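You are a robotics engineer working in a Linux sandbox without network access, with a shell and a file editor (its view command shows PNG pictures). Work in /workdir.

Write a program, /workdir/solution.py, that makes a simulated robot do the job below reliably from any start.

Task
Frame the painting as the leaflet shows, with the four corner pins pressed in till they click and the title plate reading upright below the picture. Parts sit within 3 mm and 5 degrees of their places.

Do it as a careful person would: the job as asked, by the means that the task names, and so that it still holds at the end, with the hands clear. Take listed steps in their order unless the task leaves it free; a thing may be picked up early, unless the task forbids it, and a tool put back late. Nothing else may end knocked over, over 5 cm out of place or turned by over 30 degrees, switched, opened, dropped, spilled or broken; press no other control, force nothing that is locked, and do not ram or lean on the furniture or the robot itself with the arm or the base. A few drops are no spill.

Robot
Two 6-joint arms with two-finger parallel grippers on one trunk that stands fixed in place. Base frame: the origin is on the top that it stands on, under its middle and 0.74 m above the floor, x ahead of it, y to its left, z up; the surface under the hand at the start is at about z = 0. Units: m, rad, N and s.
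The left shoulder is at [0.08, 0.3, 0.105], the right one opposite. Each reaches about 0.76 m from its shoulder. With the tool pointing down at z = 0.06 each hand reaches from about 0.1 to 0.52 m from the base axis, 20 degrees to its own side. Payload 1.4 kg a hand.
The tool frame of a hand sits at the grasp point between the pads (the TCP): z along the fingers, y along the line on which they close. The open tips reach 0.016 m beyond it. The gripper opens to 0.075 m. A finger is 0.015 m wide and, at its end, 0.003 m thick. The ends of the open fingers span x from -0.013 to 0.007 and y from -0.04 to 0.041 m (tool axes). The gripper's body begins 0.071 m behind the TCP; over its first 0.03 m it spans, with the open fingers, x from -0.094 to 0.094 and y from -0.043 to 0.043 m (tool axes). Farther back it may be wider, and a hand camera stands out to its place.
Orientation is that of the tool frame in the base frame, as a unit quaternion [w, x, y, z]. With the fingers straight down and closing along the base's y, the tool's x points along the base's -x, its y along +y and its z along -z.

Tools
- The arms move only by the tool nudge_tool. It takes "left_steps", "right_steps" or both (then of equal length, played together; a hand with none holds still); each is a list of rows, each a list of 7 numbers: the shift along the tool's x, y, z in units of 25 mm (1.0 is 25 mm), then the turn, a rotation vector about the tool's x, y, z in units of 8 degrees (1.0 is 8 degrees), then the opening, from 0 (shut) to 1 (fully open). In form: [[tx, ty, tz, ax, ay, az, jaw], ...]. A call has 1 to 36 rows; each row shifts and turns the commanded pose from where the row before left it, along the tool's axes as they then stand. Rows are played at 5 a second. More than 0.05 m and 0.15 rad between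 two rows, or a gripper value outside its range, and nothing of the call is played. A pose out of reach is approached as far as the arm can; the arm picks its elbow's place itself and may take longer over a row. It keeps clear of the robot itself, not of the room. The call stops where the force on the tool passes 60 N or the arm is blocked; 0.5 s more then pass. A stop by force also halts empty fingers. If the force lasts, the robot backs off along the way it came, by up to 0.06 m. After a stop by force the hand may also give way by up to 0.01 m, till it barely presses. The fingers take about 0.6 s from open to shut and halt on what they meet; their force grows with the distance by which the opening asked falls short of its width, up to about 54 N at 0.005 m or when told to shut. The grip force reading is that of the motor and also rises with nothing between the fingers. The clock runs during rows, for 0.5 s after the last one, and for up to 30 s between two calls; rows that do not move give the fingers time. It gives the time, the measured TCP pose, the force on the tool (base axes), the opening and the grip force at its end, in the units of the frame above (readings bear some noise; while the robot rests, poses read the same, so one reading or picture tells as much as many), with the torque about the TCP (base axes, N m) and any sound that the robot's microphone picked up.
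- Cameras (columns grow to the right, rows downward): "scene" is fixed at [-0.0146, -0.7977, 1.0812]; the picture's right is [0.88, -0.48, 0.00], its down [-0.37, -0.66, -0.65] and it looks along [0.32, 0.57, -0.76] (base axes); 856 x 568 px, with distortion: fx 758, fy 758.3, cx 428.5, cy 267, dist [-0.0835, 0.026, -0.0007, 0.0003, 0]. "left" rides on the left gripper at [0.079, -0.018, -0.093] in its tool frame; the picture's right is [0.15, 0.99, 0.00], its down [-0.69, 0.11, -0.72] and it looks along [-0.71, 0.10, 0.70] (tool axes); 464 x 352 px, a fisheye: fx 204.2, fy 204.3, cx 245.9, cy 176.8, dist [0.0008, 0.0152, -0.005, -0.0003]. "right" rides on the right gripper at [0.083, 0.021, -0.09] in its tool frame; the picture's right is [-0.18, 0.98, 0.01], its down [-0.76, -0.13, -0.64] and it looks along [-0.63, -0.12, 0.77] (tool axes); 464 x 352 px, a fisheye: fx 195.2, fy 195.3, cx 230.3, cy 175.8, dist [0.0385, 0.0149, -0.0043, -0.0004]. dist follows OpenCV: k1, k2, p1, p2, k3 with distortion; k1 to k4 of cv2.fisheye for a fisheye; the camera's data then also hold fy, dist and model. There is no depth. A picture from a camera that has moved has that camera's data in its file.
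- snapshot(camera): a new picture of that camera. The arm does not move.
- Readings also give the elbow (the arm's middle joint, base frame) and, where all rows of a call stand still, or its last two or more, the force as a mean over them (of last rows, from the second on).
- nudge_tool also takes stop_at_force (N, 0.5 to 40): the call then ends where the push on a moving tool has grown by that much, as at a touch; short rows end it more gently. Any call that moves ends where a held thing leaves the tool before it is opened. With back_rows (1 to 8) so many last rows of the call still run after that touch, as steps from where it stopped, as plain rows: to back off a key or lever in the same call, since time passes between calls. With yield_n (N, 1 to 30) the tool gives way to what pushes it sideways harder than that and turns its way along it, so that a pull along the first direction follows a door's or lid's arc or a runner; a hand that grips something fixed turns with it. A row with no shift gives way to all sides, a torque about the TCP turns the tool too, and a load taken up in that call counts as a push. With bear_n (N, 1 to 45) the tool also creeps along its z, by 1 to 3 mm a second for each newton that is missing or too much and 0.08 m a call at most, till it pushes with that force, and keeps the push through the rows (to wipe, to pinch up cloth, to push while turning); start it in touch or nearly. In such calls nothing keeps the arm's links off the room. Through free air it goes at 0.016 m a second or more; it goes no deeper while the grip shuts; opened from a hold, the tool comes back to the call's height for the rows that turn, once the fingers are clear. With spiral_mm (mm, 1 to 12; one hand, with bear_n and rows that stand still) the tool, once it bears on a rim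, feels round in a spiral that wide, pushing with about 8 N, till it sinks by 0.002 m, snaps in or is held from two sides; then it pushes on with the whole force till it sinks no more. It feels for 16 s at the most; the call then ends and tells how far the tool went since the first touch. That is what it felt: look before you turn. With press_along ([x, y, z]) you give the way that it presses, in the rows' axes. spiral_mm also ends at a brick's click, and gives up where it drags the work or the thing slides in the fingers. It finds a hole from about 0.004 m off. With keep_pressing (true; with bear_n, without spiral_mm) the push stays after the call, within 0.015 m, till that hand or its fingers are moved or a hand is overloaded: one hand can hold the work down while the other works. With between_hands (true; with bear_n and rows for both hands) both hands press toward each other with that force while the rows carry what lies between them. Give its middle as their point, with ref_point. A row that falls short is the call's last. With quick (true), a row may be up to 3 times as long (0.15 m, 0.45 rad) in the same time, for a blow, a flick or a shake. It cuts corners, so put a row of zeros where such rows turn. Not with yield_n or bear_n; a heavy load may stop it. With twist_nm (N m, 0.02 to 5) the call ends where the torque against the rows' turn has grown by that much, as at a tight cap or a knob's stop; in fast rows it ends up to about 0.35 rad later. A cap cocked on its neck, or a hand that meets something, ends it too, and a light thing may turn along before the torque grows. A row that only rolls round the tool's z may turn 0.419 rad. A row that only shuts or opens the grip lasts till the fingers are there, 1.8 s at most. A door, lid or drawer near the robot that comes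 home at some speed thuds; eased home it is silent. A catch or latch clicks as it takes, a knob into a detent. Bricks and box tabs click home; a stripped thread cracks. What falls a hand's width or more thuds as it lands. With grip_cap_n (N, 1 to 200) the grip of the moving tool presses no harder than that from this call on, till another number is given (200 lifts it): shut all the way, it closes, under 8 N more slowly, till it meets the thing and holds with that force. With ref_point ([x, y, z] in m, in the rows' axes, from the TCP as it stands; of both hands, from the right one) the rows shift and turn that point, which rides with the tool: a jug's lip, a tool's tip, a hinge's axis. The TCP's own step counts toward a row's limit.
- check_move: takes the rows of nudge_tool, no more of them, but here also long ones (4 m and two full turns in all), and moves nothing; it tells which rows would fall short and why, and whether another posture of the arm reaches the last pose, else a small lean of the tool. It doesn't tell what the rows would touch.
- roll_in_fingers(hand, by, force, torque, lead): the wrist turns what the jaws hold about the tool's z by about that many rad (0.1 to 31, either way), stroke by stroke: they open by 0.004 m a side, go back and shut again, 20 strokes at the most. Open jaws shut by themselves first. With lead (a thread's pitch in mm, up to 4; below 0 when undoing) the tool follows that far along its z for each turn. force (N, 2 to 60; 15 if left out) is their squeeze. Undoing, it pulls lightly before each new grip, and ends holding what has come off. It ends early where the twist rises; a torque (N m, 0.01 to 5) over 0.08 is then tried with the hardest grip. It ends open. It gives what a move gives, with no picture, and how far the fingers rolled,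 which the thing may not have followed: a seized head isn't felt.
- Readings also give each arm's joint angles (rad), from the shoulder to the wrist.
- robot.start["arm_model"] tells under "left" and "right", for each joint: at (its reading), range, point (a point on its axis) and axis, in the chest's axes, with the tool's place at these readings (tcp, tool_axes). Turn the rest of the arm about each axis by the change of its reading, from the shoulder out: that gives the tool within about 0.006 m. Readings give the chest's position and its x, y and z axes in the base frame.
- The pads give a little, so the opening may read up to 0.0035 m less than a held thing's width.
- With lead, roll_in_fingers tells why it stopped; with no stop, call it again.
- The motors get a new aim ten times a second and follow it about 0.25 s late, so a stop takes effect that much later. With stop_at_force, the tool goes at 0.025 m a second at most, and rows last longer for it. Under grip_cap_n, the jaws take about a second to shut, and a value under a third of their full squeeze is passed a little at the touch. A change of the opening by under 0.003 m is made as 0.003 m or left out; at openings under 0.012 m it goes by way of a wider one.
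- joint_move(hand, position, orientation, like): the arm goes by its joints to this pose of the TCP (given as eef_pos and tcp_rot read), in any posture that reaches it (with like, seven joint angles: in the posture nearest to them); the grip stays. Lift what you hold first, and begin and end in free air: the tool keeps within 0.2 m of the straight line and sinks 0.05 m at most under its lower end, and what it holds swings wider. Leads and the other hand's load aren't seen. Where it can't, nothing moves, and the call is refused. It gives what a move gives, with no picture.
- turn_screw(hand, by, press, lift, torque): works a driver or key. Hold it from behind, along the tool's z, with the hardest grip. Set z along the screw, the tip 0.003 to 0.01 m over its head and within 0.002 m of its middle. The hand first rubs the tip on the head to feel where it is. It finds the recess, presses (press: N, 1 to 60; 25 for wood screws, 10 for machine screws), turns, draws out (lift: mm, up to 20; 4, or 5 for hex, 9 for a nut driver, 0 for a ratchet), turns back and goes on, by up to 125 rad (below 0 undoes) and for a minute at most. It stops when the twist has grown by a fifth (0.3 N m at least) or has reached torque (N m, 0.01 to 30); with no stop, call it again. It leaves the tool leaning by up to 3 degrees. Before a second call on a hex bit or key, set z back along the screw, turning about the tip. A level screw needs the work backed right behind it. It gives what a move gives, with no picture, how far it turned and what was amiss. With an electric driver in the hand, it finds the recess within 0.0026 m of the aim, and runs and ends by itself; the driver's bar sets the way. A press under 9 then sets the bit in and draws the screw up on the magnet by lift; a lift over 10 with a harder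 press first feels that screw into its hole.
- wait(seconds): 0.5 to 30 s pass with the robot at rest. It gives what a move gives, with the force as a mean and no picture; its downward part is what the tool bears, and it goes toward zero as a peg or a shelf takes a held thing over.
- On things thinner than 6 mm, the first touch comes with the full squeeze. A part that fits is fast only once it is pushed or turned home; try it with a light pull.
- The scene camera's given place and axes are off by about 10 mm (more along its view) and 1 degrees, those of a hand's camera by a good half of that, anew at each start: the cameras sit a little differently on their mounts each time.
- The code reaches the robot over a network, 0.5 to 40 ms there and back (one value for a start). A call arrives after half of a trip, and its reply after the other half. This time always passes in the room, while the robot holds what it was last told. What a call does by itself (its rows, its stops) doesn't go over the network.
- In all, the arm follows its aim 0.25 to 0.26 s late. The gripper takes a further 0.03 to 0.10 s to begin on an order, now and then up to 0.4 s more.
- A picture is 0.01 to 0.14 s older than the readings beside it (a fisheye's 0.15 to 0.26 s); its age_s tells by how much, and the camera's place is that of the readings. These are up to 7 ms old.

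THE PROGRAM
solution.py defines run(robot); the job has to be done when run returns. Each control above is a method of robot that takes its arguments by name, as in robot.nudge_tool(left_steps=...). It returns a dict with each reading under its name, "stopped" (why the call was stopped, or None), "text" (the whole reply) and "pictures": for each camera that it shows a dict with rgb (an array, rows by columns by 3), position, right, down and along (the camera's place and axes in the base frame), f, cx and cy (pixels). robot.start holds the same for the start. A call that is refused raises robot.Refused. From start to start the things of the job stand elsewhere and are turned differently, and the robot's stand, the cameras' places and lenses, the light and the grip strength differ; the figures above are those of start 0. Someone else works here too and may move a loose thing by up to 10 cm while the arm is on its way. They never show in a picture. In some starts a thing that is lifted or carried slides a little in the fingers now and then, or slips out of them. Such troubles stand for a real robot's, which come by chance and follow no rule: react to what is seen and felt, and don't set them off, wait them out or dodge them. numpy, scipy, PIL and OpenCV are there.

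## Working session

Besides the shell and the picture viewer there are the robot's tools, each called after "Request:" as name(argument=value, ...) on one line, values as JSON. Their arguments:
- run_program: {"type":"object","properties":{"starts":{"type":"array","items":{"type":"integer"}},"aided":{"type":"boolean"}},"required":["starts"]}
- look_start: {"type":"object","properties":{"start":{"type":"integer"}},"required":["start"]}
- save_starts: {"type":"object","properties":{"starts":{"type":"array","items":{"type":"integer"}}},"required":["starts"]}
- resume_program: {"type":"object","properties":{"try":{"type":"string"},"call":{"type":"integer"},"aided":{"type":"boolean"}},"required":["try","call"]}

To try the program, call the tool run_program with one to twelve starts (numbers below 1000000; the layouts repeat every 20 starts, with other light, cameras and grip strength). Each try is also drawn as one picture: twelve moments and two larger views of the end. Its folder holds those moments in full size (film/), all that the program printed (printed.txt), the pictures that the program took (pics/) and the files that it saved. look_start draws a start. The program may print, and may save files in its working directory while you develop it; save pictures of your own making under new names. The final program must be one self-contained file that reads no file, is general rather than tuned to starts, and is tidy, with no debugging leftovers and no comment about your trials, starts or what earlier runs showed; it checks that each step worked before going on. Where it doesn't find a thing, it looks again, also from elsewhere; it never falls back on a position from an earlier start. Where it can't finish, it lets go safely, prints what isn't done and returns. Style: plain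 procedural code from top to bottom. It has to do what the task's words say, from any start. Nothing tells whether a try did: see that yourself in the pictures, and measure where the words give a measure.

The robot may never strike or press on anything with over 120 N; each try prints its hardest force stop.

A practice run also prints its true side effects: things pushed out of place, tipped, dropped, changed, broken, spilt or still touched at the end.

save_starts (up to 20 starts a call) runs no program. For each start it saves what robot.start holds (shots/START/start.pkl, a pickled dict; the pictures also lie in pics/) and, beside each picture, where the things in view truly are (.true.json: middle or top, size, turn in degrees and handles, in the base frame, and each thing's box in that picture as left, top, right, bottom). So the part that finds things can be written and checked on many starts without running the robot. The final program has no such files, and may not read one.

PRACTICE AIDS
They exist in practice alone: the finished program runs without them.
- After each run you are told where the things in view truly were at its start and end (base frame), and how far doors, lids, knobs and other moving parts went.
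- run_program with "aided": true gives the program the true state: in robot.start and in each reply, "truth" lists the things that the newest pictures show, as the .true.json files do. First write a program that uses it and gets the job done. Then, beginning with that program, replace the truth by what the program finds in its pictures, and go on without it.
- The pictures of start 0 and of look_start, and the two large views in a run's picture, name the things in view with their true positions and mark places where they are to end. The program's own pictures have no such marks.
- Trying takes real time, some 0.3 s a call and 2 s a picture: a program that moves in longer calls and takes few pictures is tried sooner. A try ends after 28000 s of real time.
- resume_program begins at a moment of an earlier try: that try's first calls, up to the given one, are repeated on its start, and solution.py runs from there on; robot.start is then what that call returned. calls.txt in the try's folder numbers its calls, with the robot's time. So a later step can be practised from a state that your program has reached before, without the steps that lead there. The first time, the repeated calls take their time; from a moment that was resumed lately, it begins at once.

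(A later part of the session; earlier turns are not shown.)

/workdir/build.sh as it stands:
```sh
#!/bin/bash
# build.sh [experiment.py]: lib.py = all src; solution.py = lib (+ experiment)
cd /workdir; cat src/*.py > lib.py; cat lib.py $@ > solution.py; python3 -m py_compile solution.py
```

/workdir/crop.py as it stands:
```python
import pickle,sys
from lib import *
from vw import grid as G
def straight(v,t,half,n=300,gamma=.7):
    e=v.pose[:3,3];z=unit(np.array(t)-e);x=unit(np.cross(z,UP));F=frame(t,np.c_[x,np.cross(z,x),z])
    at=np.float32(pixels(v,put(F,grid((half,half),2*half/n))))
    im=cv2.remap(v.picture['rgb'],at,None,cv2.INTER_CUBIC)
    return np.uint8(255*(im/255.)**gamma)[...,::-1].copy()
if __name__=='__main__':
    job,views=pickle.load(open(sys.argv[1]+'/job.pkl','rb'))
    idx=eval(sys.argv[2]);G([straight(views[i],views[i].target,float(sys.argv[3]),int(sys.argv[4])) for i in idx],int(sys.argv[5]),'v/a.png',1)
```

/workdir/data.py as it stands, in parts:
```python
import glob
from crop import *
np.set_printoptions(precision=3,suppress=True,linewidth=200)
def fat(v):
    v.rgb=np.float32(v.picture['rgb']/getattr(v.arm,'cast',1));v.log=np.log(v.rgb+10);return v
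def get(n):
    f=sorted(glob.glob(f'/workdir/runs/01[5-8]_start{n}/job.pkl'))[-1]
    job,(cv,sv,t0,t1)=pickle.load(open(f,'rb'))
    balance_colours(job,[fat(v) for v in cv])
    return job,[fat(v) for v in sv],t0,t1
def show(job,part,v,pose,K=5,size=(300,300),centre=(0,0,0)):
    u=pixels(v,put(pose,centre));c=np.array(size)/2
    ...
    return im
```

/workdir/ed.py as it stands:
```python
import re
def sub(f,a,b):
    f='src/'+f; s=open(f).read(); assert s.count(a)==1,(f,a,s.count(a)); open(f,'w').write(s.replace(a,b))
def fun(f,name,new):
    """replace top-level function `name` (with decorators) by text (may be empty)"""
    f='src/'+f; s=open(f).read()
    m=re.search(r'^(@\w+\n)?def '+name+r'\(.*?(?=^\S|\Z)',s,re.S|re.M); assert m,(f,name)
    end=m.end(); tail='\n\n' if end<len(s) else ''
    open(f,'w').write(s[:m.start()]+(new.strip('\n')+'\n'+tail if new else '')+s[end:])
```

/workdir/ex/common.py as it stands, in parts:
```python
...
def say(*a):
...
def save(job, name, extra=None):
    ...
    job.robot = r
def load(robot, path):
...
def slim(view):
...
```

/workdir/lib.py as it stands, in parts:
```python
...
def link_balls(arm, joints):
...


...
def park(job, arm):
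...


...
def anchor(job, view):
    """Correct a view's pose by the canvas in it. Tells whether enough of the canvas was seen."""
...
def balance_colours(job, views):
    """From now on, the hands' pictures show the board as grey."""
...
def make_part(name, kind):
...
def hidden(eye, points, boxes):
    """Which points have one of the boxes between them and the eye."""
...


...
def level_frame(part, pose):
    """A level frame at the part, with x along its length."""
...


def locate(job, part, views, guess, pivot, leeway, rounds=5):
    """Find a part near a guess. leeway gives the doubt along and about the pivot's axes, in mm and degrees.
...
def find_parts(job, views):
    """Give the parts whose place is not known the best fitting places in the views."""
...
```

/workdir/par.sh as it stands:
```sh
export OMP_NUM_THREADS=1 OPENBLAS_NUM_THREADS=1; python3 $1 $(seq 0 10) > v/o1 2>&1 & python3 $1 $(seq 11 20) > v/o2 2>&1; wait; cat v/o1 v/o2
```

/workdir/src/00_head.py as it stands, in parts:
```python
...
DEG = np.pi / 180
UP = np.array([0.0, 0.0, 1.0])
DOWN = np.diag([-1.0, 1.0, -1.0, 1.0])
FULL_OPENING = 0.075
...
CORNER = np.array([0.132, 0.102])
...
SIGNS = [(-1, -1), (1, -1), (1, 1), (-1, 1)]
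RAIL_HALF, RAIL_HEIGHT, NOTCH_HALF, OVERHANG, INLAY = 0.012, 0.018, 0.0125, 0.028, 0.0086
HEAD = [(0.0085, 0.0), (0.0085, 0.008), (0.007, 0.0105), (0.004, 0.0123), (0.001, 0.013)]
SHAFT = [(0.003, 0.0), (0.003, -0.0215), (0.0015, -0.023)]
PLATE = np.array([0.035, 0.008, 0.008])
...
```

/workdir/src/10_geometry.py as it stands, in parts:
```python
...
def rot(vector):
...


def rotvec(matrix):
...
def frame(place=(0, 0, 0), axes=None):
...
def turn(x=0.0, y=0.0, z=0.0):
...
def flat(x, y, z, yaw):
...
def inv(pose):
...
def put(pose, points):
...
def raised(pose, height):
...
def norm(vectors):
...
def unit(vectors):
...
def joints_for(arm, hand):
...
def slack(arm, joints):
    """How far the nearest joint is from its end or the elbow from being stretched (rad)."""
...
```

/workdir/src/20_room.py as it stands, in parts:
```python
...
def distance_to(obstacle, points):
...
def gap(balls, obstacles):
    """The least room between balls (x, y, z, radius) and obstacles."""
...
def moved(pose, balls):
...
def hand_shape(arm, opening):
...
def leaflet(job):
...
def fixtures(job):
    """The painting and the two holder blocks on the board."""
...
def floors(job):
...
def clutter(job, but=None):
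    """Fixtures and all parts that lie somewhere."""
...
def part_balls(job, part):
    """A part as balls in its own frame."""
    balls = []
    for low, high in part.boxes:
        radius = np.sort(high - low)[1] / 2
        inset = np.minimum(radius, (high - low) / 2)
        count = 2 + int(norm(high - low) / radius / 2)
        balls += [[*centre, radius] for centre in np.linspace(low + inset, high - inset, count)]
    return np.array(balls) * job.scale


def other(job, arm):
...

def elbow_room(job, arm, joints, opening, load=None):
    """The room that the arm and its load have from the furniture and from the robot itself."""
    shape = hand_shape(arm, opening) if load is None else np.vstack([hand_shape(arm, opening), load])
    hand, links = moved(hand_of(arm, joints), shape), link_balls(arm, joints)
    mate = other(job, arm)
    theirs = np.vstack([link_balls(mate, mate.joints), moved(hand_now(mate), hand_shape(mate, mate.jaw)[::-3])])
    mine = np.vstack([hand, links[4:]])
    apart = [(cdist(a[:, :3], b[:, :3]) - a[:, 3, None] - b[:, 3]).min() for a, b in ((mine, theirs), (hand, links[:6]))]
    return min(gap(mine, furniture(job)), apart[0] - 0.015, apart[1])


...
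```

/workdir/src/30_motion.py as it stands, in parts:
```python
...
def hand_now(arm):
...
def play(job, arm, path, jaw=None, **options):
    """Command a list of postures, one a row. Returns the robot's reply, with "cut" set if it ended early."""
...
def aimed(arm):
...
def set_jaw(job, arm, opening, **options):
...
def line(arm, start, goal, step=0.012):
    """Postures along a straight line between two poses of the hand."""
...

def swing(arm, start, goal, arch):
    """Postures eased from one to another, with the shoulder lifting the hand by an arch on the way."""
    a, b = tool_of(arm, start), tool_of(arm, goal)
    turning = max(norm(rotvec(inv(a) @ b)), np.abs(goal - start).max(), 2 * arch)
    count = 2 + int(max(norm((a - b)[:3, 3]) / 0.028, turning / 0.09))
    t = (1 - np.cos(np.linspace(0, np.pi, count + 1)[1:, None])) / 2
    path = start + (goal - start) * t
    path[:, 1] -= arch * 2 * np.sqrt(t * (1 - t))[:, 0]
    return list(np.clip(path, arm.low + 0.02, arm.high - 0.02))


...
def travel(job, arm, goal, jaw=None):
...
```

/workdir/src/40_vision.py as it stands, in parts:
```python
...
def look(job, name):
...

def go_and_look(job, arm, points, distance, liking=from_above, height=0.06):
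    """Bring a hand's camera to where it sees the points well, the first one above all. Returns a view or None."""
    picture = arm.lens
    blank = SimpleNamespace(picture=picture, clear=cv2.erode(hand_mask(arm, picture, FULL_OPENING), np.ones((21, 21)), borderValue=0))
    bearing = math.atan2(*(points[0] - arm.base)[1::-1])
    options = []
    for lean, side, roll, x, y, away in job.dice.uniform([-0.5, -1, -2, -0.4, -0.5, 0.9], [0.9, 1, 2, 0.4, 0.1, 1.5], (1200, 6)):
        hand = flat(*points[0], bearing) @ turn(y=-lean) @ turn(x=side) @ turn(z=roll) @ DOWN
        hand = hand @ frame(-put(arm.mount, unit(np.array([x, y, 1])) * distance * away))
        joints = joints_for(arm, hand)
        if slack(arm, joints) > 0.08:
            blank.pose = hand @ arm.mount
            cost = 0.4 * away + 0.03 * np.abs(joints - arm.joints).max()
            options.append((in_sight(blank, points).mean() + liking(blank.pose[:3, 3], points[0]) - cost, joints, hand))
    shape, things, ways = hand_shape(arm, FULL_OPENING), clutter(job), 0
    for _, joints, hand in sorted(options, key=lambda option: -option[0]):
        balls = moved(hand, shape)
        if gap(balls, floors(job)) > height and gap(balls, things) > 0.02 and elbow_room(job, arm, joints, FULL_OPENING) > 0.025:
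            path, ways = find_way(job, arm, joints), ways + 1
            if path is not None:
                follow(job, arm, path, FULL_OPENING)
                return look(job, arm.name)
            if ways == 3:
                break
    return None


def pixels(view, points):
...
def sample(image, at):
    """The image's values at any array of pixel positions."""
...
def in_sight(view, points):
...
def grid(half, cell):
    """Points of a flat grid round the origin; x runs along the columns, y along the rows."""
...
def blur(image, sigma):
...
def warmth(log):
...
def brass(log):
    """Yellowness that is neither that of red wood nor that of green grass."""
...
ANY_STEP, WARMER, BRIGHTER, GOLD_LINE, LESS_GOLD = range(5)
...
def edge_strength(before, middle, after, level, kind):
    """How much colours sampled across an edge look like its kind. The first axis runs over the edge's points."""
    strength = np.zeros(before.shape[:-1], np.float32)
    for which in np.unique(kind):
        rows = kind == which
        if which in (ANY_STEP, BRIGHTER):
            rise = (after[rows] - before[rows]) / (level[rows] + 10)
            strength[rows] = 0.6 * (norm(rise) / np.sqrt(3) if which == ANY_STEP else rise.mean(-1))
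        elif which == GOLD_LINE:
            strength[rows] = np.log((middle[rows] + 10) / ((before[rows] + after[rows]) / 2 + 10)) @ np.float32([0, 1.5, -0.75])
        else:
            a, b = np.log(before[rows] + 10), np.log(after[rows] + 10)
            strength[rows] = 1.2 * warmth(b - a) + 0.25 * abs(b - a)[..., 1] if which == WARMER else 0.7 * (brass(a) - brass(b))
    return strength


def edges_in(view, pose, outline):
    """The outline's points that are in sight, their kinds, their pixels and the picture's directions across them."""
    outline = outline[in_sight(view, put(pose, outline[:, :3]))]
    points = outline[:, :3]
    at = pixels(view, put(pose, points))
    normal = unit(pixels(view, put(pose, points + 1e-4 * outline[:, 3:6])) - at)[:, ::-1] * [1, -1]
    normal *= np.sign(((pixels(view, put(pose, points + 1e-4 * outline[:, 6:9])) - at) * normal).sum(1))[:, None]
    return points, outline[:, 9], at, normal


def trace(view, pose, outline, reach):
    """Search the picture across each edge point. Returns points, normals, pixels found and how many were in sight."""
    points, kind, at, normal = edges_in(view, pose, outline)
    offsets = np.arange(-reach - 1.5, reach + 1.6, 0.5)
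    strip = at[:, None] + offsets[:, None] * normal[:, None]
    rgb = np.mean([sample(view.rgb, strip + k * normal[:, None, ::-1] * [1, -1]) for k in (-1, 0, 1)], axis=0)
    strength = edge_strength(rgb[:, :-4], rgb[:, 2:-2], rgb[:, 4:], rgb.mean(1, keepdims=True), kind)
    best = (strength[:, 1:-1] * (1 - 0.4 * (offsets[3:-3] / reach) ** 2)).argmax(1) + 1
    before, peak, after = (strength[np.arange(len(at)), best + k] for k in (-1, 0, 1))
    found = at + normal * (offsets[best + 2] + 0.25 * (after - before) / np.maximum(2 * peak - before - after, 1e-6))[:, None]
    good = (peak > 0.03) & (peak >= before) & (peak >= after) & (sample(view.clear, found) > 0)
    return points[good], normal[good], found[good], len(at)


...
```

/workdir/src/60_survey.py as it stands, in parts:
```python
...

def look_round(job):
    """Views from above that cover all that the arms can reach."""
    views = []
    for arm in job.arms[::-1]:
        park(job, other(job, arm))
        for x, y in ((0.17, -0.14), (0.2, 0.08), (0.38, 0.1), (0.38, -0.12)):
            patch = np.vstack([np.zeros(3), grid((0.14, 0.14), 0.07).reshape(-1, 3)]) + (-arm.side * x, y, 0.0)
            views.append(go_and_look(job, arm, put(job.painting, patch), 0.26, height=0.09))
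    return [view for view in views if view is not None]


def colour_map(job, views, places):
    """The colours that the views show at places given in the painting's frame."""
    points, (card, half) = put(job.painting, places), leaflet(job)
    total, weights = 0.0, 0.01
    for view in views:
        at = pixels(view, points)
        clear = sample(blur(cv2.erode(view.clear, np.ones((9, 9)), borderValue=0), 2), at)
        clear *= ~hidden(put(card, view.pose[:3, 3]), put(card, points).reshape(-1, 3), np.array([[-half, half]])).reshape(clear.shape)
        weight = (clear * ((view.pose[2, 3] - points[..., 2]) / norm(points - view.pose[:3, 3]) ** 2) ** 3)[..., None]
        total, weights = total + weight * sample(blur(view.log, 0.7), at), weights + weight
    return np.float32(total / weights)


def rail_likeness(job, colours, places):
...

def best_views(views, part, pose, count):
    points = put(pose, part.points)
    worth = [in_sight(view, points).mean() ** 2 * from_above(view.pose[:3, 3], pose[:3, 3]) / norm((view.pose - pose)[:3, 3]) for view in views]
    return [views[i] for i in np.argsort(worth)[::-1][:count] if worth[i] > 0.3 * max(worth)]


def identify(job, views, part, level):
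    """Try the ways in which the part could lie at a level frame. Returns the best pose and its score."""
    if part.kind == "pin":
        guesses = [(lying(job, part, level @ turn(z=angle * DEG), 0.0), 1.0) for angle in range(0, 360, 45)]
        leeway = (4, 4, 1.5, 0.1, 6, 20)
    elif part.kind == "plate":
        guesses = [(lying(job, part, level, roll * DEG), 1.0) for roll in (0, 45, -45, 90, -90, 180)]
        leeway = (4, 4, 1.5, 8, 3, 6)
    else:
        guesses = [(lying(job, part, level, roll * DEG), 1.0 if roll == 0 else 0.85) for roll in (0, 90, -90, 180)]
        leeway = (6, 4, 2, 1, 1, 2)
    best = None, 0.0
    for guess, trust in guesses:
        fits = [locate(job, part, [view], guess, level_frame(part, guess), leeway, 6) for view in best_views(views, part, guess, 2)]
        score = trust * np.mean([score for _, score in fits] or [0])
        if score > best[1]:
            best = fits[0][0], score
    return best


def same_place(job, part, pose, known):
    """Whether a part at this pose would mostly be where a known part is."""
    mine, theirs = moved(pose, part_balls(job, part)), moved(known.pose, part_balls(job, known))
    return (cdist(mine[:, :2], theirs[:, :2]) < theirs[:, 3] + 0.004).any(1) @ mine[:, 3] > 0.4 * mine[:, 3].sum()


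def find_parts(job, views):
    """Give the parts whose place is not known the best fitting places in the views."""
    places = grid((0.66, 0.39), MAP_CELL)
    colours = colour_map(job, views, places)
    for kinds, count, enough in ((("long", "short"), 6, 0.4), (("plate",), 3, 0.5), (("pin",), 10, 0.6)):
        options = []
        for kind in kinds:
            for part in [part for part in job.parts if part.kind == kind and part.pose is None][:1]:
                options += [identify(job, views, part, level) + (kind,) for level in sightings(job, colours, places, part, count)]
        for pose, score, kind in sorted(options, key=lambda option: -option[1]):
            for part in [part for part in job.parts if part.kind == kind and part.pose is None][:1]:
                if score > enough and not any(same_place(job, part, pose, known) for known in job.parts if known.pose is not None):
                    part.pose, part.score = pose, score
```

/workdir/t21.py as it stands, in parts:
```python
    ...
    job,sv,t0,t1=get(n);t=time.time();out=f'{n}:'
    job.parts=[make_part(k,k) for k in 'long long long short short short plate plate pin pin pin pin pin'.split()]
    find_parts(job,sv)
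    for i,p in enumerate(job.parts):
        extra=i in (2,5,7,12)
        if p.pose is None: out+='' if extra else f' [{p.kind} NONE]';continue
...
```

View /workdir/v/a.png

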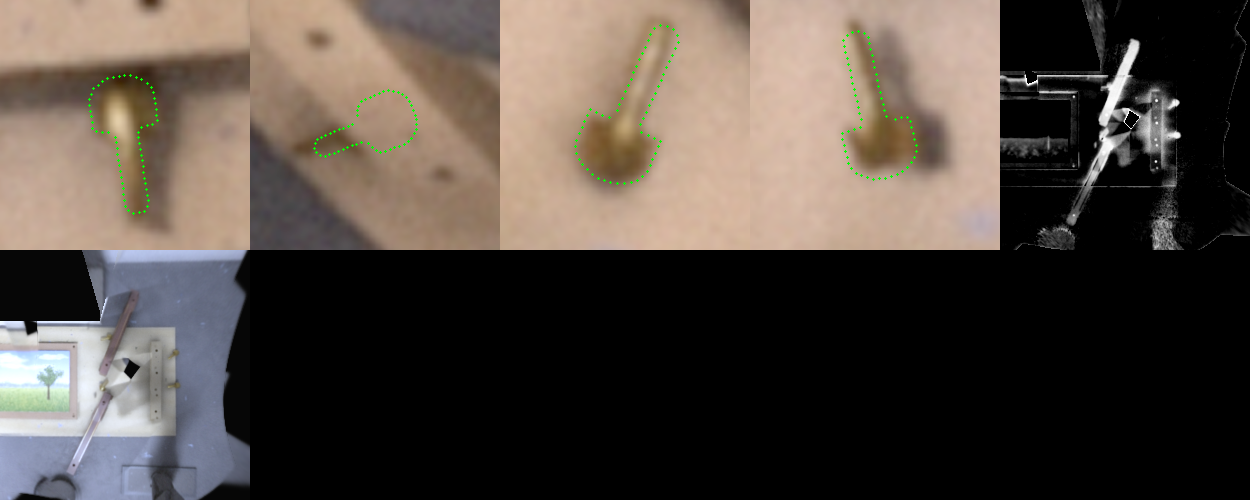

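```bash
cd /workdir && python3 - <<'E'
from ed import *
sub('40_vision.py','''            strength[rows] = 1.2 * warmth(b - a) + 0.25 * abs(b - a)[..., 1] if which == WARMER else 0.7 * (brass(a) - brass(b))''',
'''            strength[rows] = 1.2 * warmth(b - a) if which == WARMER else 0.8 * (brass(a) - brass(b))
            strength[rows] += (0.25 if which == WARMER else 0.08) * abs(b - a)[..., 1]''')
fun('60_survey.py','look_round','''
def look_round(job):
    """Views from above that cover all that the arms can reach."""
    views = []
    for arm in job.arms[::-1]:
        park(job, other(job, arm))
        for x, y in ((0.17, -0.14), (0.2, 0.08), (0.38, 0.1), (0.38, -0.12), (0.28, 0.0)):
            patch = put(job.painting, grid((0.14, 0.14), 0.028).reshape(-1, 3) + (-arm.side * x, y, 0.0))
            covered = sum((view_quality(view, patch) for view in views), job.dice.uniform(size=len(patch)))
            view = go_and_look(job, arm, np.vstack([patch.mean(0), patch[np.argsort(covered)[:50]]]), 0.25, height=0.09)
            views += [view] if view else []
    return views


def view_quality(view, points):
    """How closely and how squarely a view shows the ground at these points."""
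    clear = sample(blur(cv2.erode(view.clear, np.ones((9, 9)), borderValue=0), 2), pixels(view, points))
    return clear * (view.pose[2, 3] - points[..., 2]) / norm(points - view.pose[:3, 3]) ** 2


def behind(view, obstacle, points):
    into, half = obstacle
    return hidden(put(into, view.pose[:3, 3]), put(into, points).reshape(-1, 3), np.array([[-half, half]])).reshape(points.shape[:-1])
''')
fun('60_survey.py','colour_map','''
def colour_map(job, views, places):
    """The colours that the views show at places given in the painting's frame."""
    points = put(job.painting, places)
    total, weights = 0.0, 0.01
    for view in views:
        weight = (view_quality(view, points) * ~behind(view, leaflet(job), points))[..., None] ** 3
        total, weights = total + weight * sample(blur(view.log, 0.7), pixels(view, points)), weights + weight
    return np.float32(total / weights)
''')
fun('60_survey.py','best_views','''
def best_views(job, views, part, pose):
    """The two views that show a part best."""
    points = put(pose, part.points * job.scale)
    worth = [(view_quality(view, points) * ~behind(view, fixtures(job)[-1], points)).mean() * in_sight(view, points).mean() for view in views]
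    return [views[i] for i in np.argsort(worth)[:-3:-1] if worth[i] > 0.5 * max(worth)]
''')
sub('60_survey.py','best_views(views, part, guess, 2)','best_views(job, views, part, guess)')
sub('60_survey.py','1.0 if roll == 0 else 0.85','1.0 if roll == 0 else 0.8')
sub('60_survey.py','6, 0.4), (("plate",), 3, 0.5), (("pin",), 10, 0.6)','6, 0.55), (("plate",), 3, 0.55), (("pin",), 10, 0.66)')
sub('60_survey.py','< theirs[:, 3] + 0.004).any(1)','< theirs[:, 3] + 0.004 * (part.is_rail or not known.is_rail)).any(1)')
sub('20_room.py','count = 2 + int(norm(high - low) / radius / 2)','count = 2 + int(norm(high - low - 2 * inset) / max(radius, 0.006))')
E
./build.sh; sed -i "s/plate plate pin/plate pin/; s/(2,5,7,12)/(2,5,11)/" t21.py; bash par.sh t21.py
```

```text
0: lo83 lo77 sh85 sh76 pl94 pi90 pi88 pi85 pi76 12s
1: lo82 lo66 sh86 sh83 pl79 pi92 pi91 pi90 pi84 12s
2: lo80 lo78 sh82 sh73 pl62 pi90 pi88 pi88 pi87 12s
3: lo74 [long NONE] sh92 sh86(0.66) pl80 pi90 pi88 pi87 pi85 11s
4: lo84 lo82 sh80 sh77 pl91 pi92 pi90 pi90 pi77 12s
5: lo76 lo69 sh82 sh81 pl76 pi91 pi91 pi91 pi90 12s
6: lo82 lo73 sh91 sh88 pl73 pi90 pi88 pi88 pi86 11s
7: lo87 lo83 sh79 sh77 pl92 pi92 pi91 pi89 pi89 11s
8: lo82 lo72 sh76 sh70 pl75 pi91 pi89 pi87 pi76(0.68) 13s
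9: lo76 lo73 sh80 sh80 pl76 pi91 pi91 pi88 pi86 13s
10: lo69 lo65 sh88 sh83 pl78 pi91 pi90 pi86 [pin 0.74 e[-184.  671.    0.] tilt 83/90](0.69) 10s
11: lo74 lo73 sh76 [short NONE] pl78 pi84 pi83 pi79 pi72 13s
12: lo87 lo83 sh89 sh82 pl95 pi92 pi92 pi92 pi88(0.78) 14s
13: lo81 lo74 sh84 sh81 pl81 pi91 pi91 pi91 pi91 13s
14: lo79 lo79 sh72 sh63 pl72 pi84 pi80 pi79 [pin NONE] 14s
15: lo71 lo67 sh80 sh73 pl73 pi91 pi91 pi86 pi79 13s
16: lo81 lo79 sh74 sh71 pl81 pi91 [pin 0.90 e[ 6. -9.  0.] tilt 90/90] pi88 pi84(0.80) 12s
17: lo84 lo74 sh85 sh77 pl85 pi91 pi91 pi89 pi88 13s
18: lo87 lo80 sh83 sh82 pl78 pi90 pi88 pi87 pi86(0.73) 13s
19: lo83 lo80 sh82 sh75 [plate 0.87 e[-157.   63.   -4.] tilt 31/90] pi90 pi86 pi84 pi82(0.74) 12s
20: lo83 [long NONE] sh89 [short 0.70 e[66. 74. 16.] tilt 6/0](0.66) pl93 pi91 pi86 pi77 [pin NONE] 12s
```

```bash
cd /workdir
python3 - <<'E'
from ed import *
sub('20_room.py','def elbow_room(job, arm, joints, opening, load=None):','def elbow_room(job, arm, joints, opening, load=None, alone=False):')
sub('20_room.py','apart[0] - 0.015, apart[1])','1.0 if alone else apart[0] - 0.015, apart[1])')
E
cat > src/70_grasps.py <<'E'


# ---------------------------------------------------------------- choosing how to hold a part

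HOVER = 0.035


def holds_for(job, part):
    """All ways to hold a part: the arm, the hand's pose in the part's frame, the width between the pads and a cost."""
    if part.is_rail:
        pinches = [(frame((x, 0, 0)) @ turn(x=roll), width, 8 * abs(x) + roll) for x in np.arange(-0.075, 0.08, 0.025)
                   for roll, width in ((0, 2 * RAIL_HALF), (np.pi / 2, RAIL_HEIGHT))]
    elif part.kind == "pin":
        pinches = [(frame(), 2 * HEAD[0][0], 0.0),
                   (frame(part.boxes.mean((0, 1)) * 2 - part.middle) @ turn(x=np.pi / 2), HEAD[-1][1] - SHAFT[-1][1], 3.0)]
    else:
        body = frame(UP * PLATE[2] / 2 - part.middle)
        pinches = [(body, 2 * PLATE[1], 0.0), (body @ turn(z=np.pi / 2), 2 * PLATE[0], 1.0), (body @ turn(x=np.pi / 2), PLATE[2], 1.0)]
    holds = []
    for arm, (pinch, width, cost), lean, flip, depth in product(job.arms, pinches, range(0, 360, 9), (0, np.pi), (0.004, 0.002, 0.0)):
        hand = frame(part.middle) @ pinch
        hand = frame(hand[:3, 3] * job.scale, hand[:3, :3]) @ turn(y=lean * DEG) @ turn(z=flip) @ DOWN @ frame(UP * depth)
        holds.append(SimpleNamespace(arm=arm, hand=hand, width=width * job.scale, cost=cost + 100 * (0.004 - depth)))
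    return holds


def finger_room(arm, hand, opening, things):
    """The hand's room from obstacles, allowing for more doubt farther from the fingertips."""
    shape = hand_shape(arm, min(opening, FULL_OPENING))
    return gap(moved(hand, np.c_[shape[:, :3], shape[:, 3] - 0.04 * shape[:, 2]]), things)


def strain(job, hold, pose, things, worst=np.inf):
    """How awkward it is to use a hold on a part at this pose; infinite where it cannot be done or exceeds the worst."""
    arm, hand = hold.arm, pose @ hold.hand
    cost = hold.cost + 3 * (1 + hand[2, 2])
    if hand[2, 2] > -0.5 or abs(hand[2, 1]) > 0.6 or cost > worst:
        return np.inf
    joints = joints_for(arm, hand)
    ease = min(slack(arm, joints), slack(arm, joints_for(arm, raised(hand, HOVER))))
    if ease < 0.07 or cost + 0.12 / ease > worst:
        return np.inf
    room = min(finger_room(arm, hand, hold.width + 0.008, things), finger_room(arm, hand, hold.width, things))
    if room < 0.001 or elbow_room(job, arm, joints, hold.width + 0.008, alone=True) < 0.004:
        return np.inf
    return cost + 0.12 / ease + 0.001 / room + 3 * abs(hand[2, 1])


def alike(part, pose, turns=24):
    """The poses in which a part looks the same as in this one."""
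    return [pose @ turn(z=angle) for angle in np.arange(0, 2 * np.pi, 2 * np.pi / dict(pin=turns, plate=1).get(part.kind, 2))]


def easiest(job, holds, poses, things, worst=np.inf):
    """For each hold that can be used at one of the poses: its least strain, the hold and that pose."""
    options = []
    for hold in holds:
        best = worst, None
        for pose in poses:
            cost = strain(job, hold, pose, things, best[0])
            if cost < best[0]:
                best = cost, pose
        options += [(best[0], hold, best[1])] * (best[1] is not None)
    return sorted(options, key=lambda option: option[0])


def things_near(job, part, pose):
    return [thing for thing in clutter(job, part) + floors(job) if distance_to(thing, pose[:3, 3]) < 0.25]


def best_move(job, part, takes, goals):
    """The cheapest of the ways to take a part that also lets it be set down at one of the goals, or None."""
    move, things = None, things_near(job, part, goals[0])
    for cost, hold, start in takes:
        for more, _, goal in easiest(job, [hold], goals, things, move.cost - cost if move else np.inf):
            move = SimpleNamespace(cost=cost + more, hold=hold, start=start, goal=goal)
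    return move


def ways_to_take(job, part, pose, holds):
    if part.kind == "pin":
        pose = pose @ turn(z=math.atan2(pose[2, 1], pose[2, 0]))
    return easiest(job, holds, alike(part, pose) if part.kind == "pin" else [pose], things_near(job, part, pose))
E
./build.sh; cat > t24.py <<'E'
from data import *
import sys,time
for n in map(int,sys.argv[1:]):
    job,sv,t0,t1=get(n);job.parts=[p for p in pickle.load(open(f'v/parts{n}.pkl','rb'))];s=job.scale
    job.parts=[p for i,p in enumerate(job.parts) if p.pose is not None and i not in (2,5,11)]
    seats=[('long',flat(0,k*CORNER[1]*s,0,0)) for k in (1,-1)]+[('short',flat(k*CORNER[0]*s,0,0,np.pi/2)) for k in (-1,1)]+[('pin',flat(*(g*CORNER*s),RAIL_HEIGHT*s,0)) for g in SIGNS[::-1]]+[('plate',flat(0,-CORNER[1]*s,RAIL_HEIGHT*s,0))]
    out=f'{n}:';t=time.time()
    for k,seat in seats:
        for p in [p for p in job.parts if p.kind==k and not p.done][:1]:
            seat=job.painting@seat;T=ways_to_take(job,p,p.pose,holds_for(job,p));m=best_move(job,p,T,alike(p,seat))
            out+=f' {k[:2]}:'+(f"{m.hold.arm.name[0]}{m.cost:.1f},x{m.hold.hand[0,3]*100:.0f},l{np.arccos(-(m.goal@m.hold.hand)[2,2]-1e-9)/DEG:.0f}" if m else f'-({len(T)})');p.pose=seat;p.done=True
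    print(out,f'{time.time()-t:.0f}s')
E
bash par.sh t24.py
```

```text
0: lo:l2.7,x0,l27 lo:l1.8,x0,l9 sh:r5.0,x0,l45 sh:r1.9,x0,l9 pi:-(270) pi:-(0) pi:r5.9,x0,l45 pi:-(256) pl:-(8) 6s
1: lo:l3.3,x0,l36 lo:l1.7,x0,l9 sh:r1.8,x-0,l9 sh:r1.6,x0,l9 pi:-(50) pi:r4.1,x0,l45 pi:-(200) pi:-(292) pl:l2.0,x0,l9 7s
2: lo:l3.8,x0,l36 lo:l1.7,x0,l9 sh:r4.1,x-2,l36 sh:r1.6,x0,l9 pi:-(50) pi:-(262) pi:-(0) pi:-(280) pl:-(4) 7s
3: lo:l2.1,x0,l18 sh:-(0) sh:r1.8,x0,l9 pi:-(298) pi:-(276) pi:r4.5,x0,l45 pi:-(144) pl:l1.6,x0,l9 7s
4: lo:l1.6,x0,l9 lo:l1.6,x0,l0 sh:l2.1,x0,l18 sh:r1.8,x0,l9 pi:-(180) pi:r4.2,x0,l45 pi:l3.9,x0,l36 pi:-(20) pl:-(19) 7s
5: lo:r3.0,x-2,l18 lo:l1.7,x0,l9 sh:r3.4,x5,l27 sh:r1.6,x0,l9 pi:-(180) pi:r4.7,x0,l45 pi:-(0) pi:-(292) pl:-(7) 6s
6: lo:l3.0,x0,l36 lo:l1.6,x0,l9 sh:r2.9,x0,l27 sh:r1.5,x0,l9 pi:-(36) pi:-(96) pi:-(194) pi:-(182) pl:l2.0,x0,l9 6s
7: lo:l1.6,x0,l9 lo:l1.4,x0,l0 sh:r4.2,x0,l45 sh:r1.6,x0,l9 pi:-(262) pi:r5.6,x0,l45 pi:-(162) pi:r4.2,x0,l36 pl:l1.7,x0,l0 6s
8: lo:l3.6,x0,l36 lo:l1.8,x0,l9 sh:r3.7,x-2,l36 sh:r1.7,x0,l9 pi:-(398) pi:-(160) pi:-(276) pi:-(264) pl:-(22) 7s
9: lo:l3.0,x-2,l27 lo:l1.7,x0,l9 sh:r3.1,x0,l36 sh:r1.9,x0,l9 pi:-(0) pi:-(0) pi:-(158) pi:-(42) pl:l2.0,x0,l18 6s
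10: lo:l3.1,x0,l36 lo:l1.7,x0,l9 sh:r2.0,x0,l18 sh:r1.5,x0,l9 pi:l3.8,x0,l45 pi:r4.9,x0,l45 pi:-(60) pi:-(166) pl:-(22) 7s
11: lo:l1.8,x0,l9 lo:l1.5,x0,l9 sh:l4.4,x-5,l36 pi:-(186) pi:-(172) pi:-(434) pi:-(212) pl:-(18) 6s
12: lo:r2.7,x0,l27 lo:l2.2,x0,l9 sh:r2.0,x0,l18 sh:r1.6,x0,l0 pi:-(156) pi:-(188) pi:-(244) pi:-(134) pl:l1.9,x0,l9 8s
13: lo:l3.8,x-2,l36 lo:l2.3,x0,l9 sh:r3.7,x0,l36 sh:r1.5,x0,l9 pi:-(120) pi:-(288) pi:-(112) pi:-(274) pl:-(15) 7s
14: lo:l1.9,x0,l0 lo:l1.7,x0,l0 sh:l5.0,x-5,l45 sh:r1.6,x0,l9 pi:l3.6,x0,l45 pi:-(26) pi:l5.5,x0,l45 pl:l2.8,x0,l27 7s
15: lo:l2.5,x0,l18 lo:l1.5,x0,l9 sh:l2.2,x0,l18 sh:l1.6,x0,l9 pi:l4.0,x0,l45 pi:-(24) pi:-(504) pi:-(426) pl:l1.9,x0,l0 7s
16: lo:l3.4,x0,l36 lo:l1.6,x0,l9 sh:r2.9,x0,l27 sh:r2.0,x0,l9 pi:-(70) pi:-(54) pi:r3.4,x0,l36 pi:-(192) pl:l1.9,x0,l9 6s
17: lo:l1.9,x0,l9 lo:l1.5,x0,l9 sh:l1.9,x0,l0 sh:r1.6,x0,l9 pi:-(8) pi:-(138) pi:-(272) pi:-(216) pl:l4.6,x0,l0 7s
18: lo:l2.4,x0,l27 lo:l1.6,x0,l9 sh:r3.2,x0,l27 sh:r1.9,x0,l0 pi:-(216) pi:-(134) pi:-(198) pi:-(174) pl:l3.8,x0,l9 7s
19: lo:l1.8,x0,l18 lo:l1.5,x0,l9 sh:r2.0,x0,l18 sh:r1.6,x0,l0 pi:-(288) pi:-(324) pi:r3.8,x0,l45 pi:-(286) pl:l4.2,x-0,l9 9s
20: lo:l2.7,x0,l27 sh:-(111) sh:l3.8,x-5,l27 pi:-(284) pi:-(32) pi:-(160) pl:-(0) 4s
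```

```bash
cd /workdir && python3 - <<'E'
from ed import *
sub('30_motion.py','''def swing(arm''','''def glide(job, arm, goal, step=0.012, **options):
    """Move the hand in a straight line from where it truly is, allowing for the lag by which it trails its command."""
    lag = aimed(arm) - arm.joints
    return play(job, arm, [joints + lag for joints in line(arm, hand_now(arm), goal, step)], **options)


def swing(arm''')
sub('40_vision.py','''def go_and_look(''','''def unblocked(eye, points, balls):
    """Which points have none of the balls between them and the eye."""
    way, centres = unit(points - eye), balls[:, :3] - eye
    along = way @ centres.T
    return ~((norm(centres) ** 2 - along ** 2 < (balls[:, 3] + 0.002) ** 2) & (along > 0) & (along < norm(points - eye)[:, None])).any(1)


def go_and_look(''')
sub('40_vision.py','''    options = []
    for lean, side, roll, x''','''    mate, options = other(job, arm), []
    theirs = np.vstack([link_balls(mate, mate.joints), moved(hand_now(mate), hand_shape(mate, mate.opening))])
    for lean, side, roll, x''')
sub('40_vision.py','''            options.append((in_sight(blank, points).mean() + liking''','''            seen = in_sight(blank, points) & unblocked(blank.pose[:3, 3], points, theirs)
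            options.append((seen.mean() + liking''')
E
cat > src/72_handling.py <<'E'


# ---------------------------------------------------------------- taking and carrying

def widest_opening(job, part, hold, hand, most=0.026):
    """How far the fingers can open round a part without touching anything else."""
    things = clutter(job, part)
    for extra in np.arange(most, 0.008, -0.003):
        if min(finger_room(hold.arm, raised(hand, up), hold.width + extra, things) for up in (0, 0.01, 0.02)) > 0.003:
            return hold.width + extra
    return hold.width + 0.008


def take(job, part, move):
    """Pick a part up, after a last look at it from just above."""
    hold, arm = move.hold, move.hold.arm
    park(job, other(job, arm))
    hand = move.start @ hold.hand
    travel(job, arm, joints_for(arm, raised(hand, HOVER)), FULL_OPENING)
    view = look(job, arm.name)
    pose, score = locate(job, part, [view], move.start, level_frame(part, move.start), (5, 5, 1.5, 0.5, 1.5, 4), 8)
    say("take", part.name, "score", round(score, 2), "shift", (pose - move.start)[:3, 3] * 1000)
    part.pose, hand = pose, pose @ hold.hand
    set_jaw(job, arm, widest_opening(job, part, hold, hand))
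    for height in (0.02, 0.004, 0.0):
        glide(job, arm, raised(hand, height))
        say("  miss", (hand_now(arm) - raised(hand, height))[:3, 3] * 1000, arm.force)
    set_jaw(job, arm, 0.0)
    say("  opening", arm.opening, hold.width, (hand_now(arm) - hand)[:3, 3] * 1000)
    off = inv(hand_now(arm)) @ hand
    arm.held, part.grip = part, frame(off[:3, 3] * [1, 0, 1], rot(rotvec(off) * [0, 1, 0])) @ inv(hold.hand)
    glide(job, arm, raised(hand_now(arm), HOVER))
    say("  opening", arm.opening, arm.force)
    return view
E
cat > ex/rail1.py <<'E'

def tell(job, name):
    for t in job.robot.snapshot(camera="scene")["truth"]:
        if name in t["name"]: say("   truth", t["name"], put(inv(job.painting), t["centre"]) * 1000, t["yaw"], t["tilt"])
def main(robot):
    job, (cv, sv, t0, t1) = load(robot, "/workdir/runs/019_start2/job.pkl")
    def fat(v):
        v.rgb = np.float32(v.picture['rgb'] / getattr(v.arm, 'cast', 1)); v.log = np.log(v.rgb + 10); return v
    balance_colours(job, [fat(v) for v in cv])
    job.parts = [make_part(k, k) for k in 'long long short short plate pin pin pin pin'.split()]
    find_parts(job, [fat(v) for v in sv])
    part = min(job.parts[:2], key=lambda p: p.pose[1, 3]); s = job.scale
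    seat = job.painting @ flat(0, CORNER[1] * s, 0, 0)
    move = best_move(job, part, ways_to_take(job, part, part.pose, holds_for(job, part)), alike(part, seat))
    arm = move.hold.arm; log = [take(job, part, move)]
    tell(job, "long")
    hand = move.goal @ inv(part.grip)
    travel(job, arm, joints_for(arm, raised(hand, HOVER)))
    for h in (0.015, 0.008, 0.008):
        glide(job, arm, raised(hand, h))
    pts = np.vstack([put(move.goal, part.points[::8] * s).mean(0), put(move.goal, part.points[::8] * s), put(job.painting, job.spots[::15] * s)])
    ob = go_and_look(job, other(job, arm), pts, 0.2)
    own = look(job, arm.name)
    tell(job, "long")
    log += [ob, own]
    for v in (ob, own):
        p0 = v.pose; say("anchor", anchor(job, v), v.agree, (v.pose - p0)[:3, 3] * 1000)
    g = hand_now(arm) @ part.grip
    for vs in ([ob], [own], [ob, own]):
        pose, score = locate(job, part, vs, g, g, (3, 2, 2, 0.5, 1.5, 0.7), 8)
        off = inv(move.goal) @ pose; say(round(score, 2), off[:3, 3] * 1000, rotvec(off) / DEG)
    off = inv(move.goal) @ g; say("kin", off[:3, 3] * 1000, rotvec(off) / DEG)
    part.pose = pose
    save(job, "job.pkl", (move, [slim(v) for v in log]))
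E
./build.sh ex/common.py ex/rail1.py
```

```text
(no output)
```

Request:
resume_program(try="019_start2", call=61, aided=true)

```text
start 2: the program ran to its end; ended at 150 s after 17 calls; force stops 0; side effects: frame head rail is still touched; picture: runs/020_start2/film.png
truly, at the start (base frame, m): drilled frame rail middle [0.421, 0.276, 0.012], turned 174.0 degrees; long frame rail middle [0.412, 0.228, 0.012], turned 170.0 degrees; short frame rail middle [0.232, -0.174, 0.012], turned -9.0 degrees; short frame rail middle [0.365, -0.277, 0.012], turned 175.0 degrees; title plate middle [0.316, 0.34, 0.011], turned -10.0 degrees; corner pin middle [0.22, -0.387, 0.011], turned 140.0 degrees; corner pin middle [0.42, -0.403, 0.011], turned -23.0 degrees; corner pin middle [0.445, -0.323, 0.011], turned 137.0 degrees; corner pin middle [0.235, -0.348, 0.011], turned 42.0 degrees; framing board middle [0.392, -0.001, 0.015], turned -96.0 degrees; mounted painting middle [0.392, -0.001, 0.009], turned -96.0 degrees; framing leaflet middle [0.66, -0.031, 0.122], turned -96.0 degrees
truly, at the end (base frame, m): drilled frame rail middle [0.421, 0.276, 0.012], turned 174.0 degrees; long frame rail middle [0.488, -0.012, 0.026], turned 84.0 degrees; short frame rail middle [0.232, -0.174, 0.012], turned -9.0 degrees; short frame rail middle [0.365, -0.277, 0.012], turned 175.0 degrees; title plate middle [0.316, 0.34, 0.011], turned -10.0 degrees; corner pin middle [0.17, -0.48, 0.008], turned -118.0 degrees; corner pin middle [0.232, -0.345, 0.011], turned 131.0 degrees; mounted painting middle [0.392, -0.001, 0.009], turned -96.0 degrees; framing board middle [0.392, -0.001, 0.015], turned -96.0 degrees; framing leaflet middle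 [0.66, -0.031, 0.122], turned -96.0 degrees
```

```bash
cd /workdir && R=$(ls -d runs/* | tail -1); cat $R/out.txt; tail -1 $R/calls.txt
```

```text
take long score 0.75 shift [-1.4178 -3.3054  0.6289]
  miss [-1.6298 -0.3227  0.6101] [0.2 0.1 2.2]
  miss [-0.8156  0.6823 -0.5269] [-0.5 -0.3  1.6]
  miss [ 0.9361 -0.1085  0.4418] [-0.9 -0.2  1. ]
  opening 0.0215 0.022217734063403792 [ 1.3975 -0.3285 -0.4534]
  opening 0.0215 [-1.1  0.9 -3.3]
   truth long frame rail [-230.4401   -4.2349   32.7573] 170.0 1
   truth long frame rail [ 0.2265 93.6269 12.7573] 84.0 1
anchor True 379 [ 0.2464 -2.4179  1.3105]
anchor True 254 [ 0.7293  0.2534 -0.5222]
0.7 [1.9292 2.1598 4.7443] [0.4818 0.003  0.0274]
0.5 [-0.773  -1.0163  6.8815] [-0.0632 -0.0779 -0.95  ]
0.61 [-0.6251 -0.2842  8.2878] [-0.3455 -0.8651 -0.3706]
kin [0.4934 0.4557 7.0885] [ 0.1144 -0.2536 -0.4241]
78 149.6 s snapshot
```

```bash
cd /workdir && cat > t25.py <<'E'
from data import *
job,(move,log)=pickle.load(open('runs/020_start2/job.pkl','rb'));[fat(v) for v in log]
part=move.hold.arm.held
G([show(job,part,v,part.pose,1.9,(700,560)) for v in log[1:]],2,'v/a.png',1)
E
python3 t25.py
```

```text
(no output)
```

View /workdir/v/a.png

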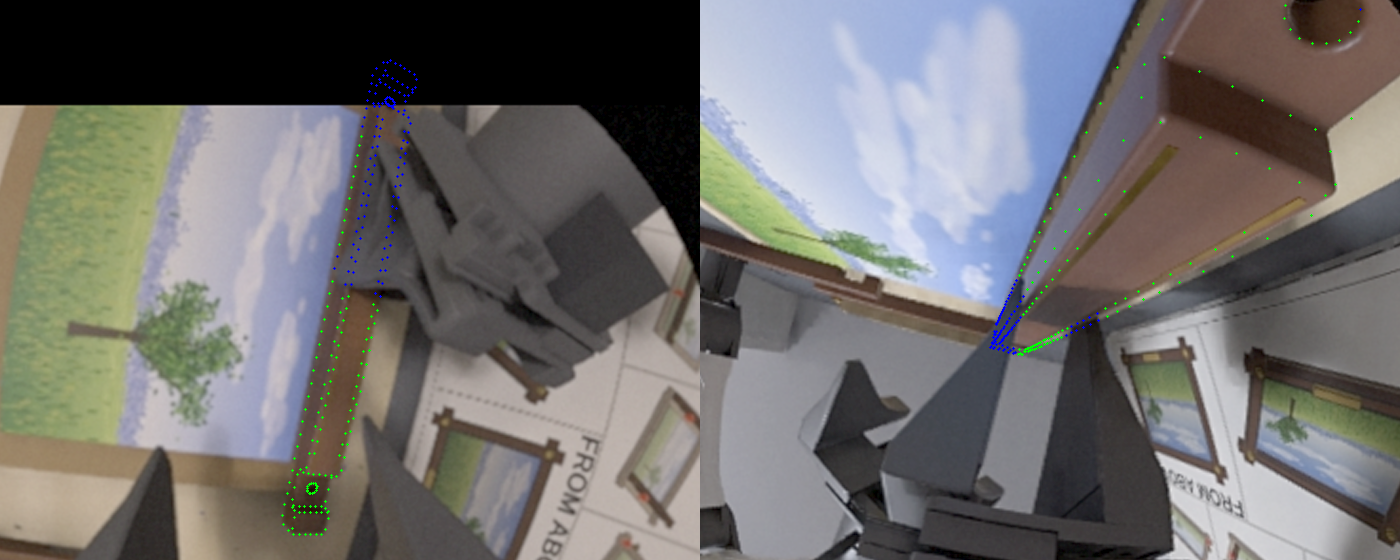

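View /workdir/runs/020_start2/film.png

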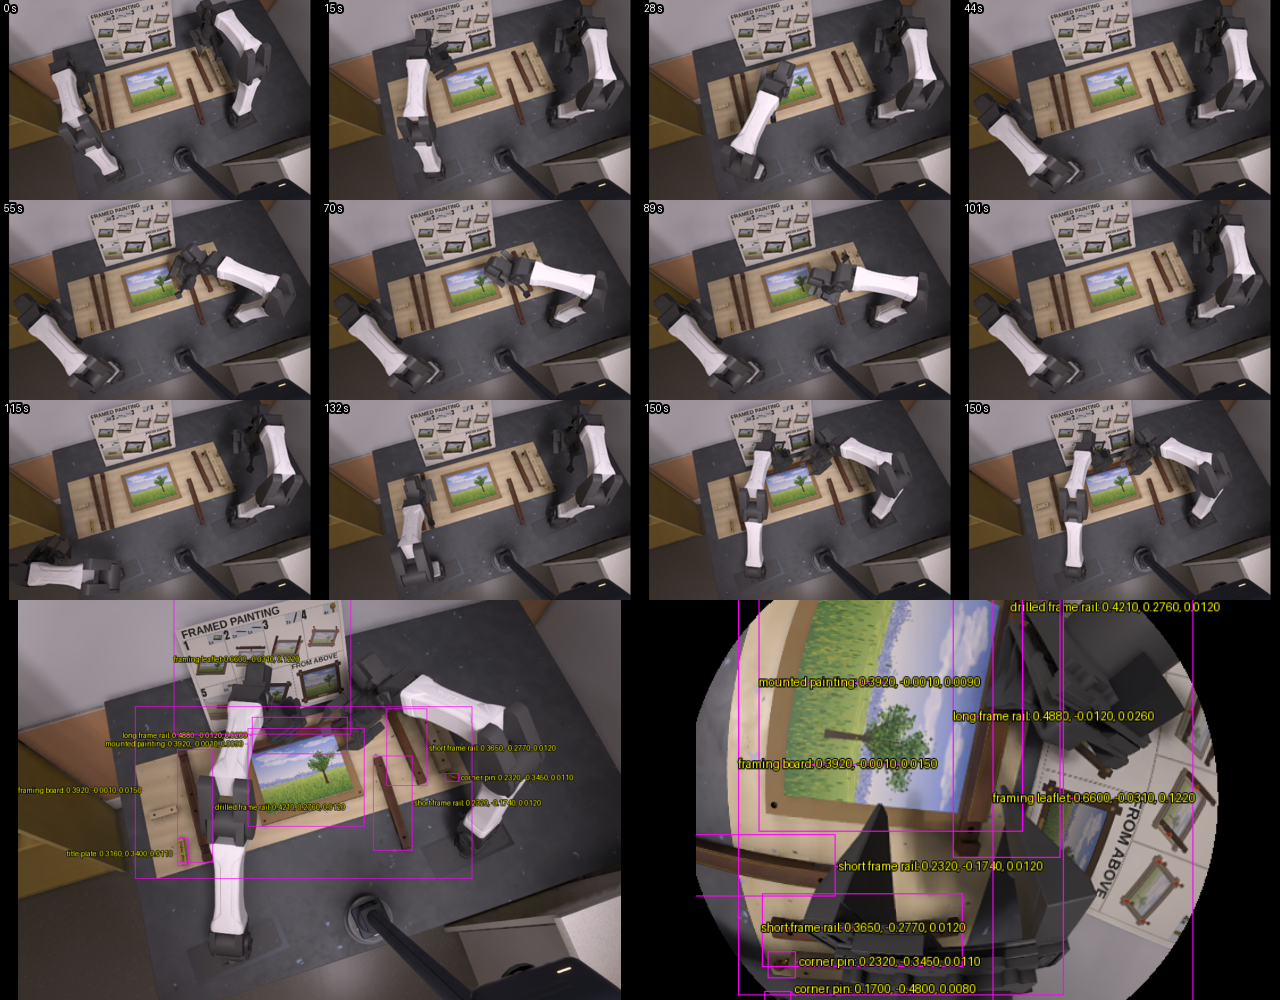

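```bash
cd /workdir && python3 - <<'E'
from ed import *
fun('40_vision.py','edges_in','''
def edges_in(view, pose, outline):
    """The outline's points that are in sight, their kinds, their pixels and steps across them of a pixel or a millimetre."""
    outline = outline[in_sight(view, put(pose, outline[:, :3]))]
    points = outline[:, :3]
    at = pixels(view, put(pose, points))
    normal = unit(pixels(view, put(pose, points + 1e-4 * outline[:, 3:6])) - at)[:, ::-1] * [1, -1]
    normal[((pixels(view, put(pose, points + 1e-4 * outline[:, 6:9])) - at) * normal).sum(1) < 0] *= -1
    step = np.maximum(1, 0.0008 * view.picture["f"] / norm(put(pose, points) - view.pose[:3, 3]))
    return points, outline[:, 9], at, normal * step[:, None]
''')
sub('40_vision.py','return points[good], normal[good], found[good], len(at)','return points[good], (normal / norm(normal)[:, None] ** 2)[good], found[good], len(at)')
E
./build.sh; cat > t25.py <<'E'
from data import *
job,(move,log)=pickle.load(open('runs/020_start2/job.pkl','rb'));[fat(v) for v in log]
arm=move.hold.arm;part=arm.held;ob,own=log[1:]
g = hand_now(arm) @ part.grip;ims=[]
for vs in ([ob], [own], [ob, own]):
  for rep in range(3):
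    pose, score = locate(job, part, vs, g, g, (3, 2, 2, 0.5, 1.5, 0.7), 14)
    off = inv(move.goal) @ pose; print(round(score, 2), off[:3, 3] * 1000, rotvec(off) / DEG)
  if len(vs)==1: ims.append(show(job,part,vs[0],pose,3 if vs[0] is own else 5,(700,600),(.09 if vs[0] is own else -.09,0,.01)))
  off=inv(own.pose@inv(arm.mount)@part.grip)@pose;print('  vs own hand',off[:3, 3] * 1000, rotvec(off) / DEG)
G(ims,2,'v/a.png',1)
E
python3 t25.py
```

```text
0.7 [1.863 1.867 5.111] [0.482 0.098 0.147]
0.7 [1.825 1.77  5.266] [0.443 0.142 0.148]
0.7 [1.821 2.009 5.077] [0.529 0.043 0.024]
  vs own hand [ 1.734  0.896 -1.185] [0.72  0.213 0.371]
0.52 [0.02  1.363 7.394] [-0.224 -1.17  -0.433]
0.74 [-4.982 -0.861  9.201] [-2.546  0.877  0.582]
0.74 [-5.119 -1.229  9.433] [-2.97   0.776  0.446]
  vs own hand [-5.173 -2.398  3.181] [-2.78   0.934  0.799]
0.6 [0.089 1.167 7.009] [-0.03  -0.938 -0.613]
0.6 [-0.057  1.092  7.101] [-0.002 -0.922 -0.663]
0.61 [0.03  1.052 7.093] [-0.416 -0.944 -0.593]
  vs own hand [-0.045 -0.078  0.833] [-0.223 -0.776 -0.246]
```

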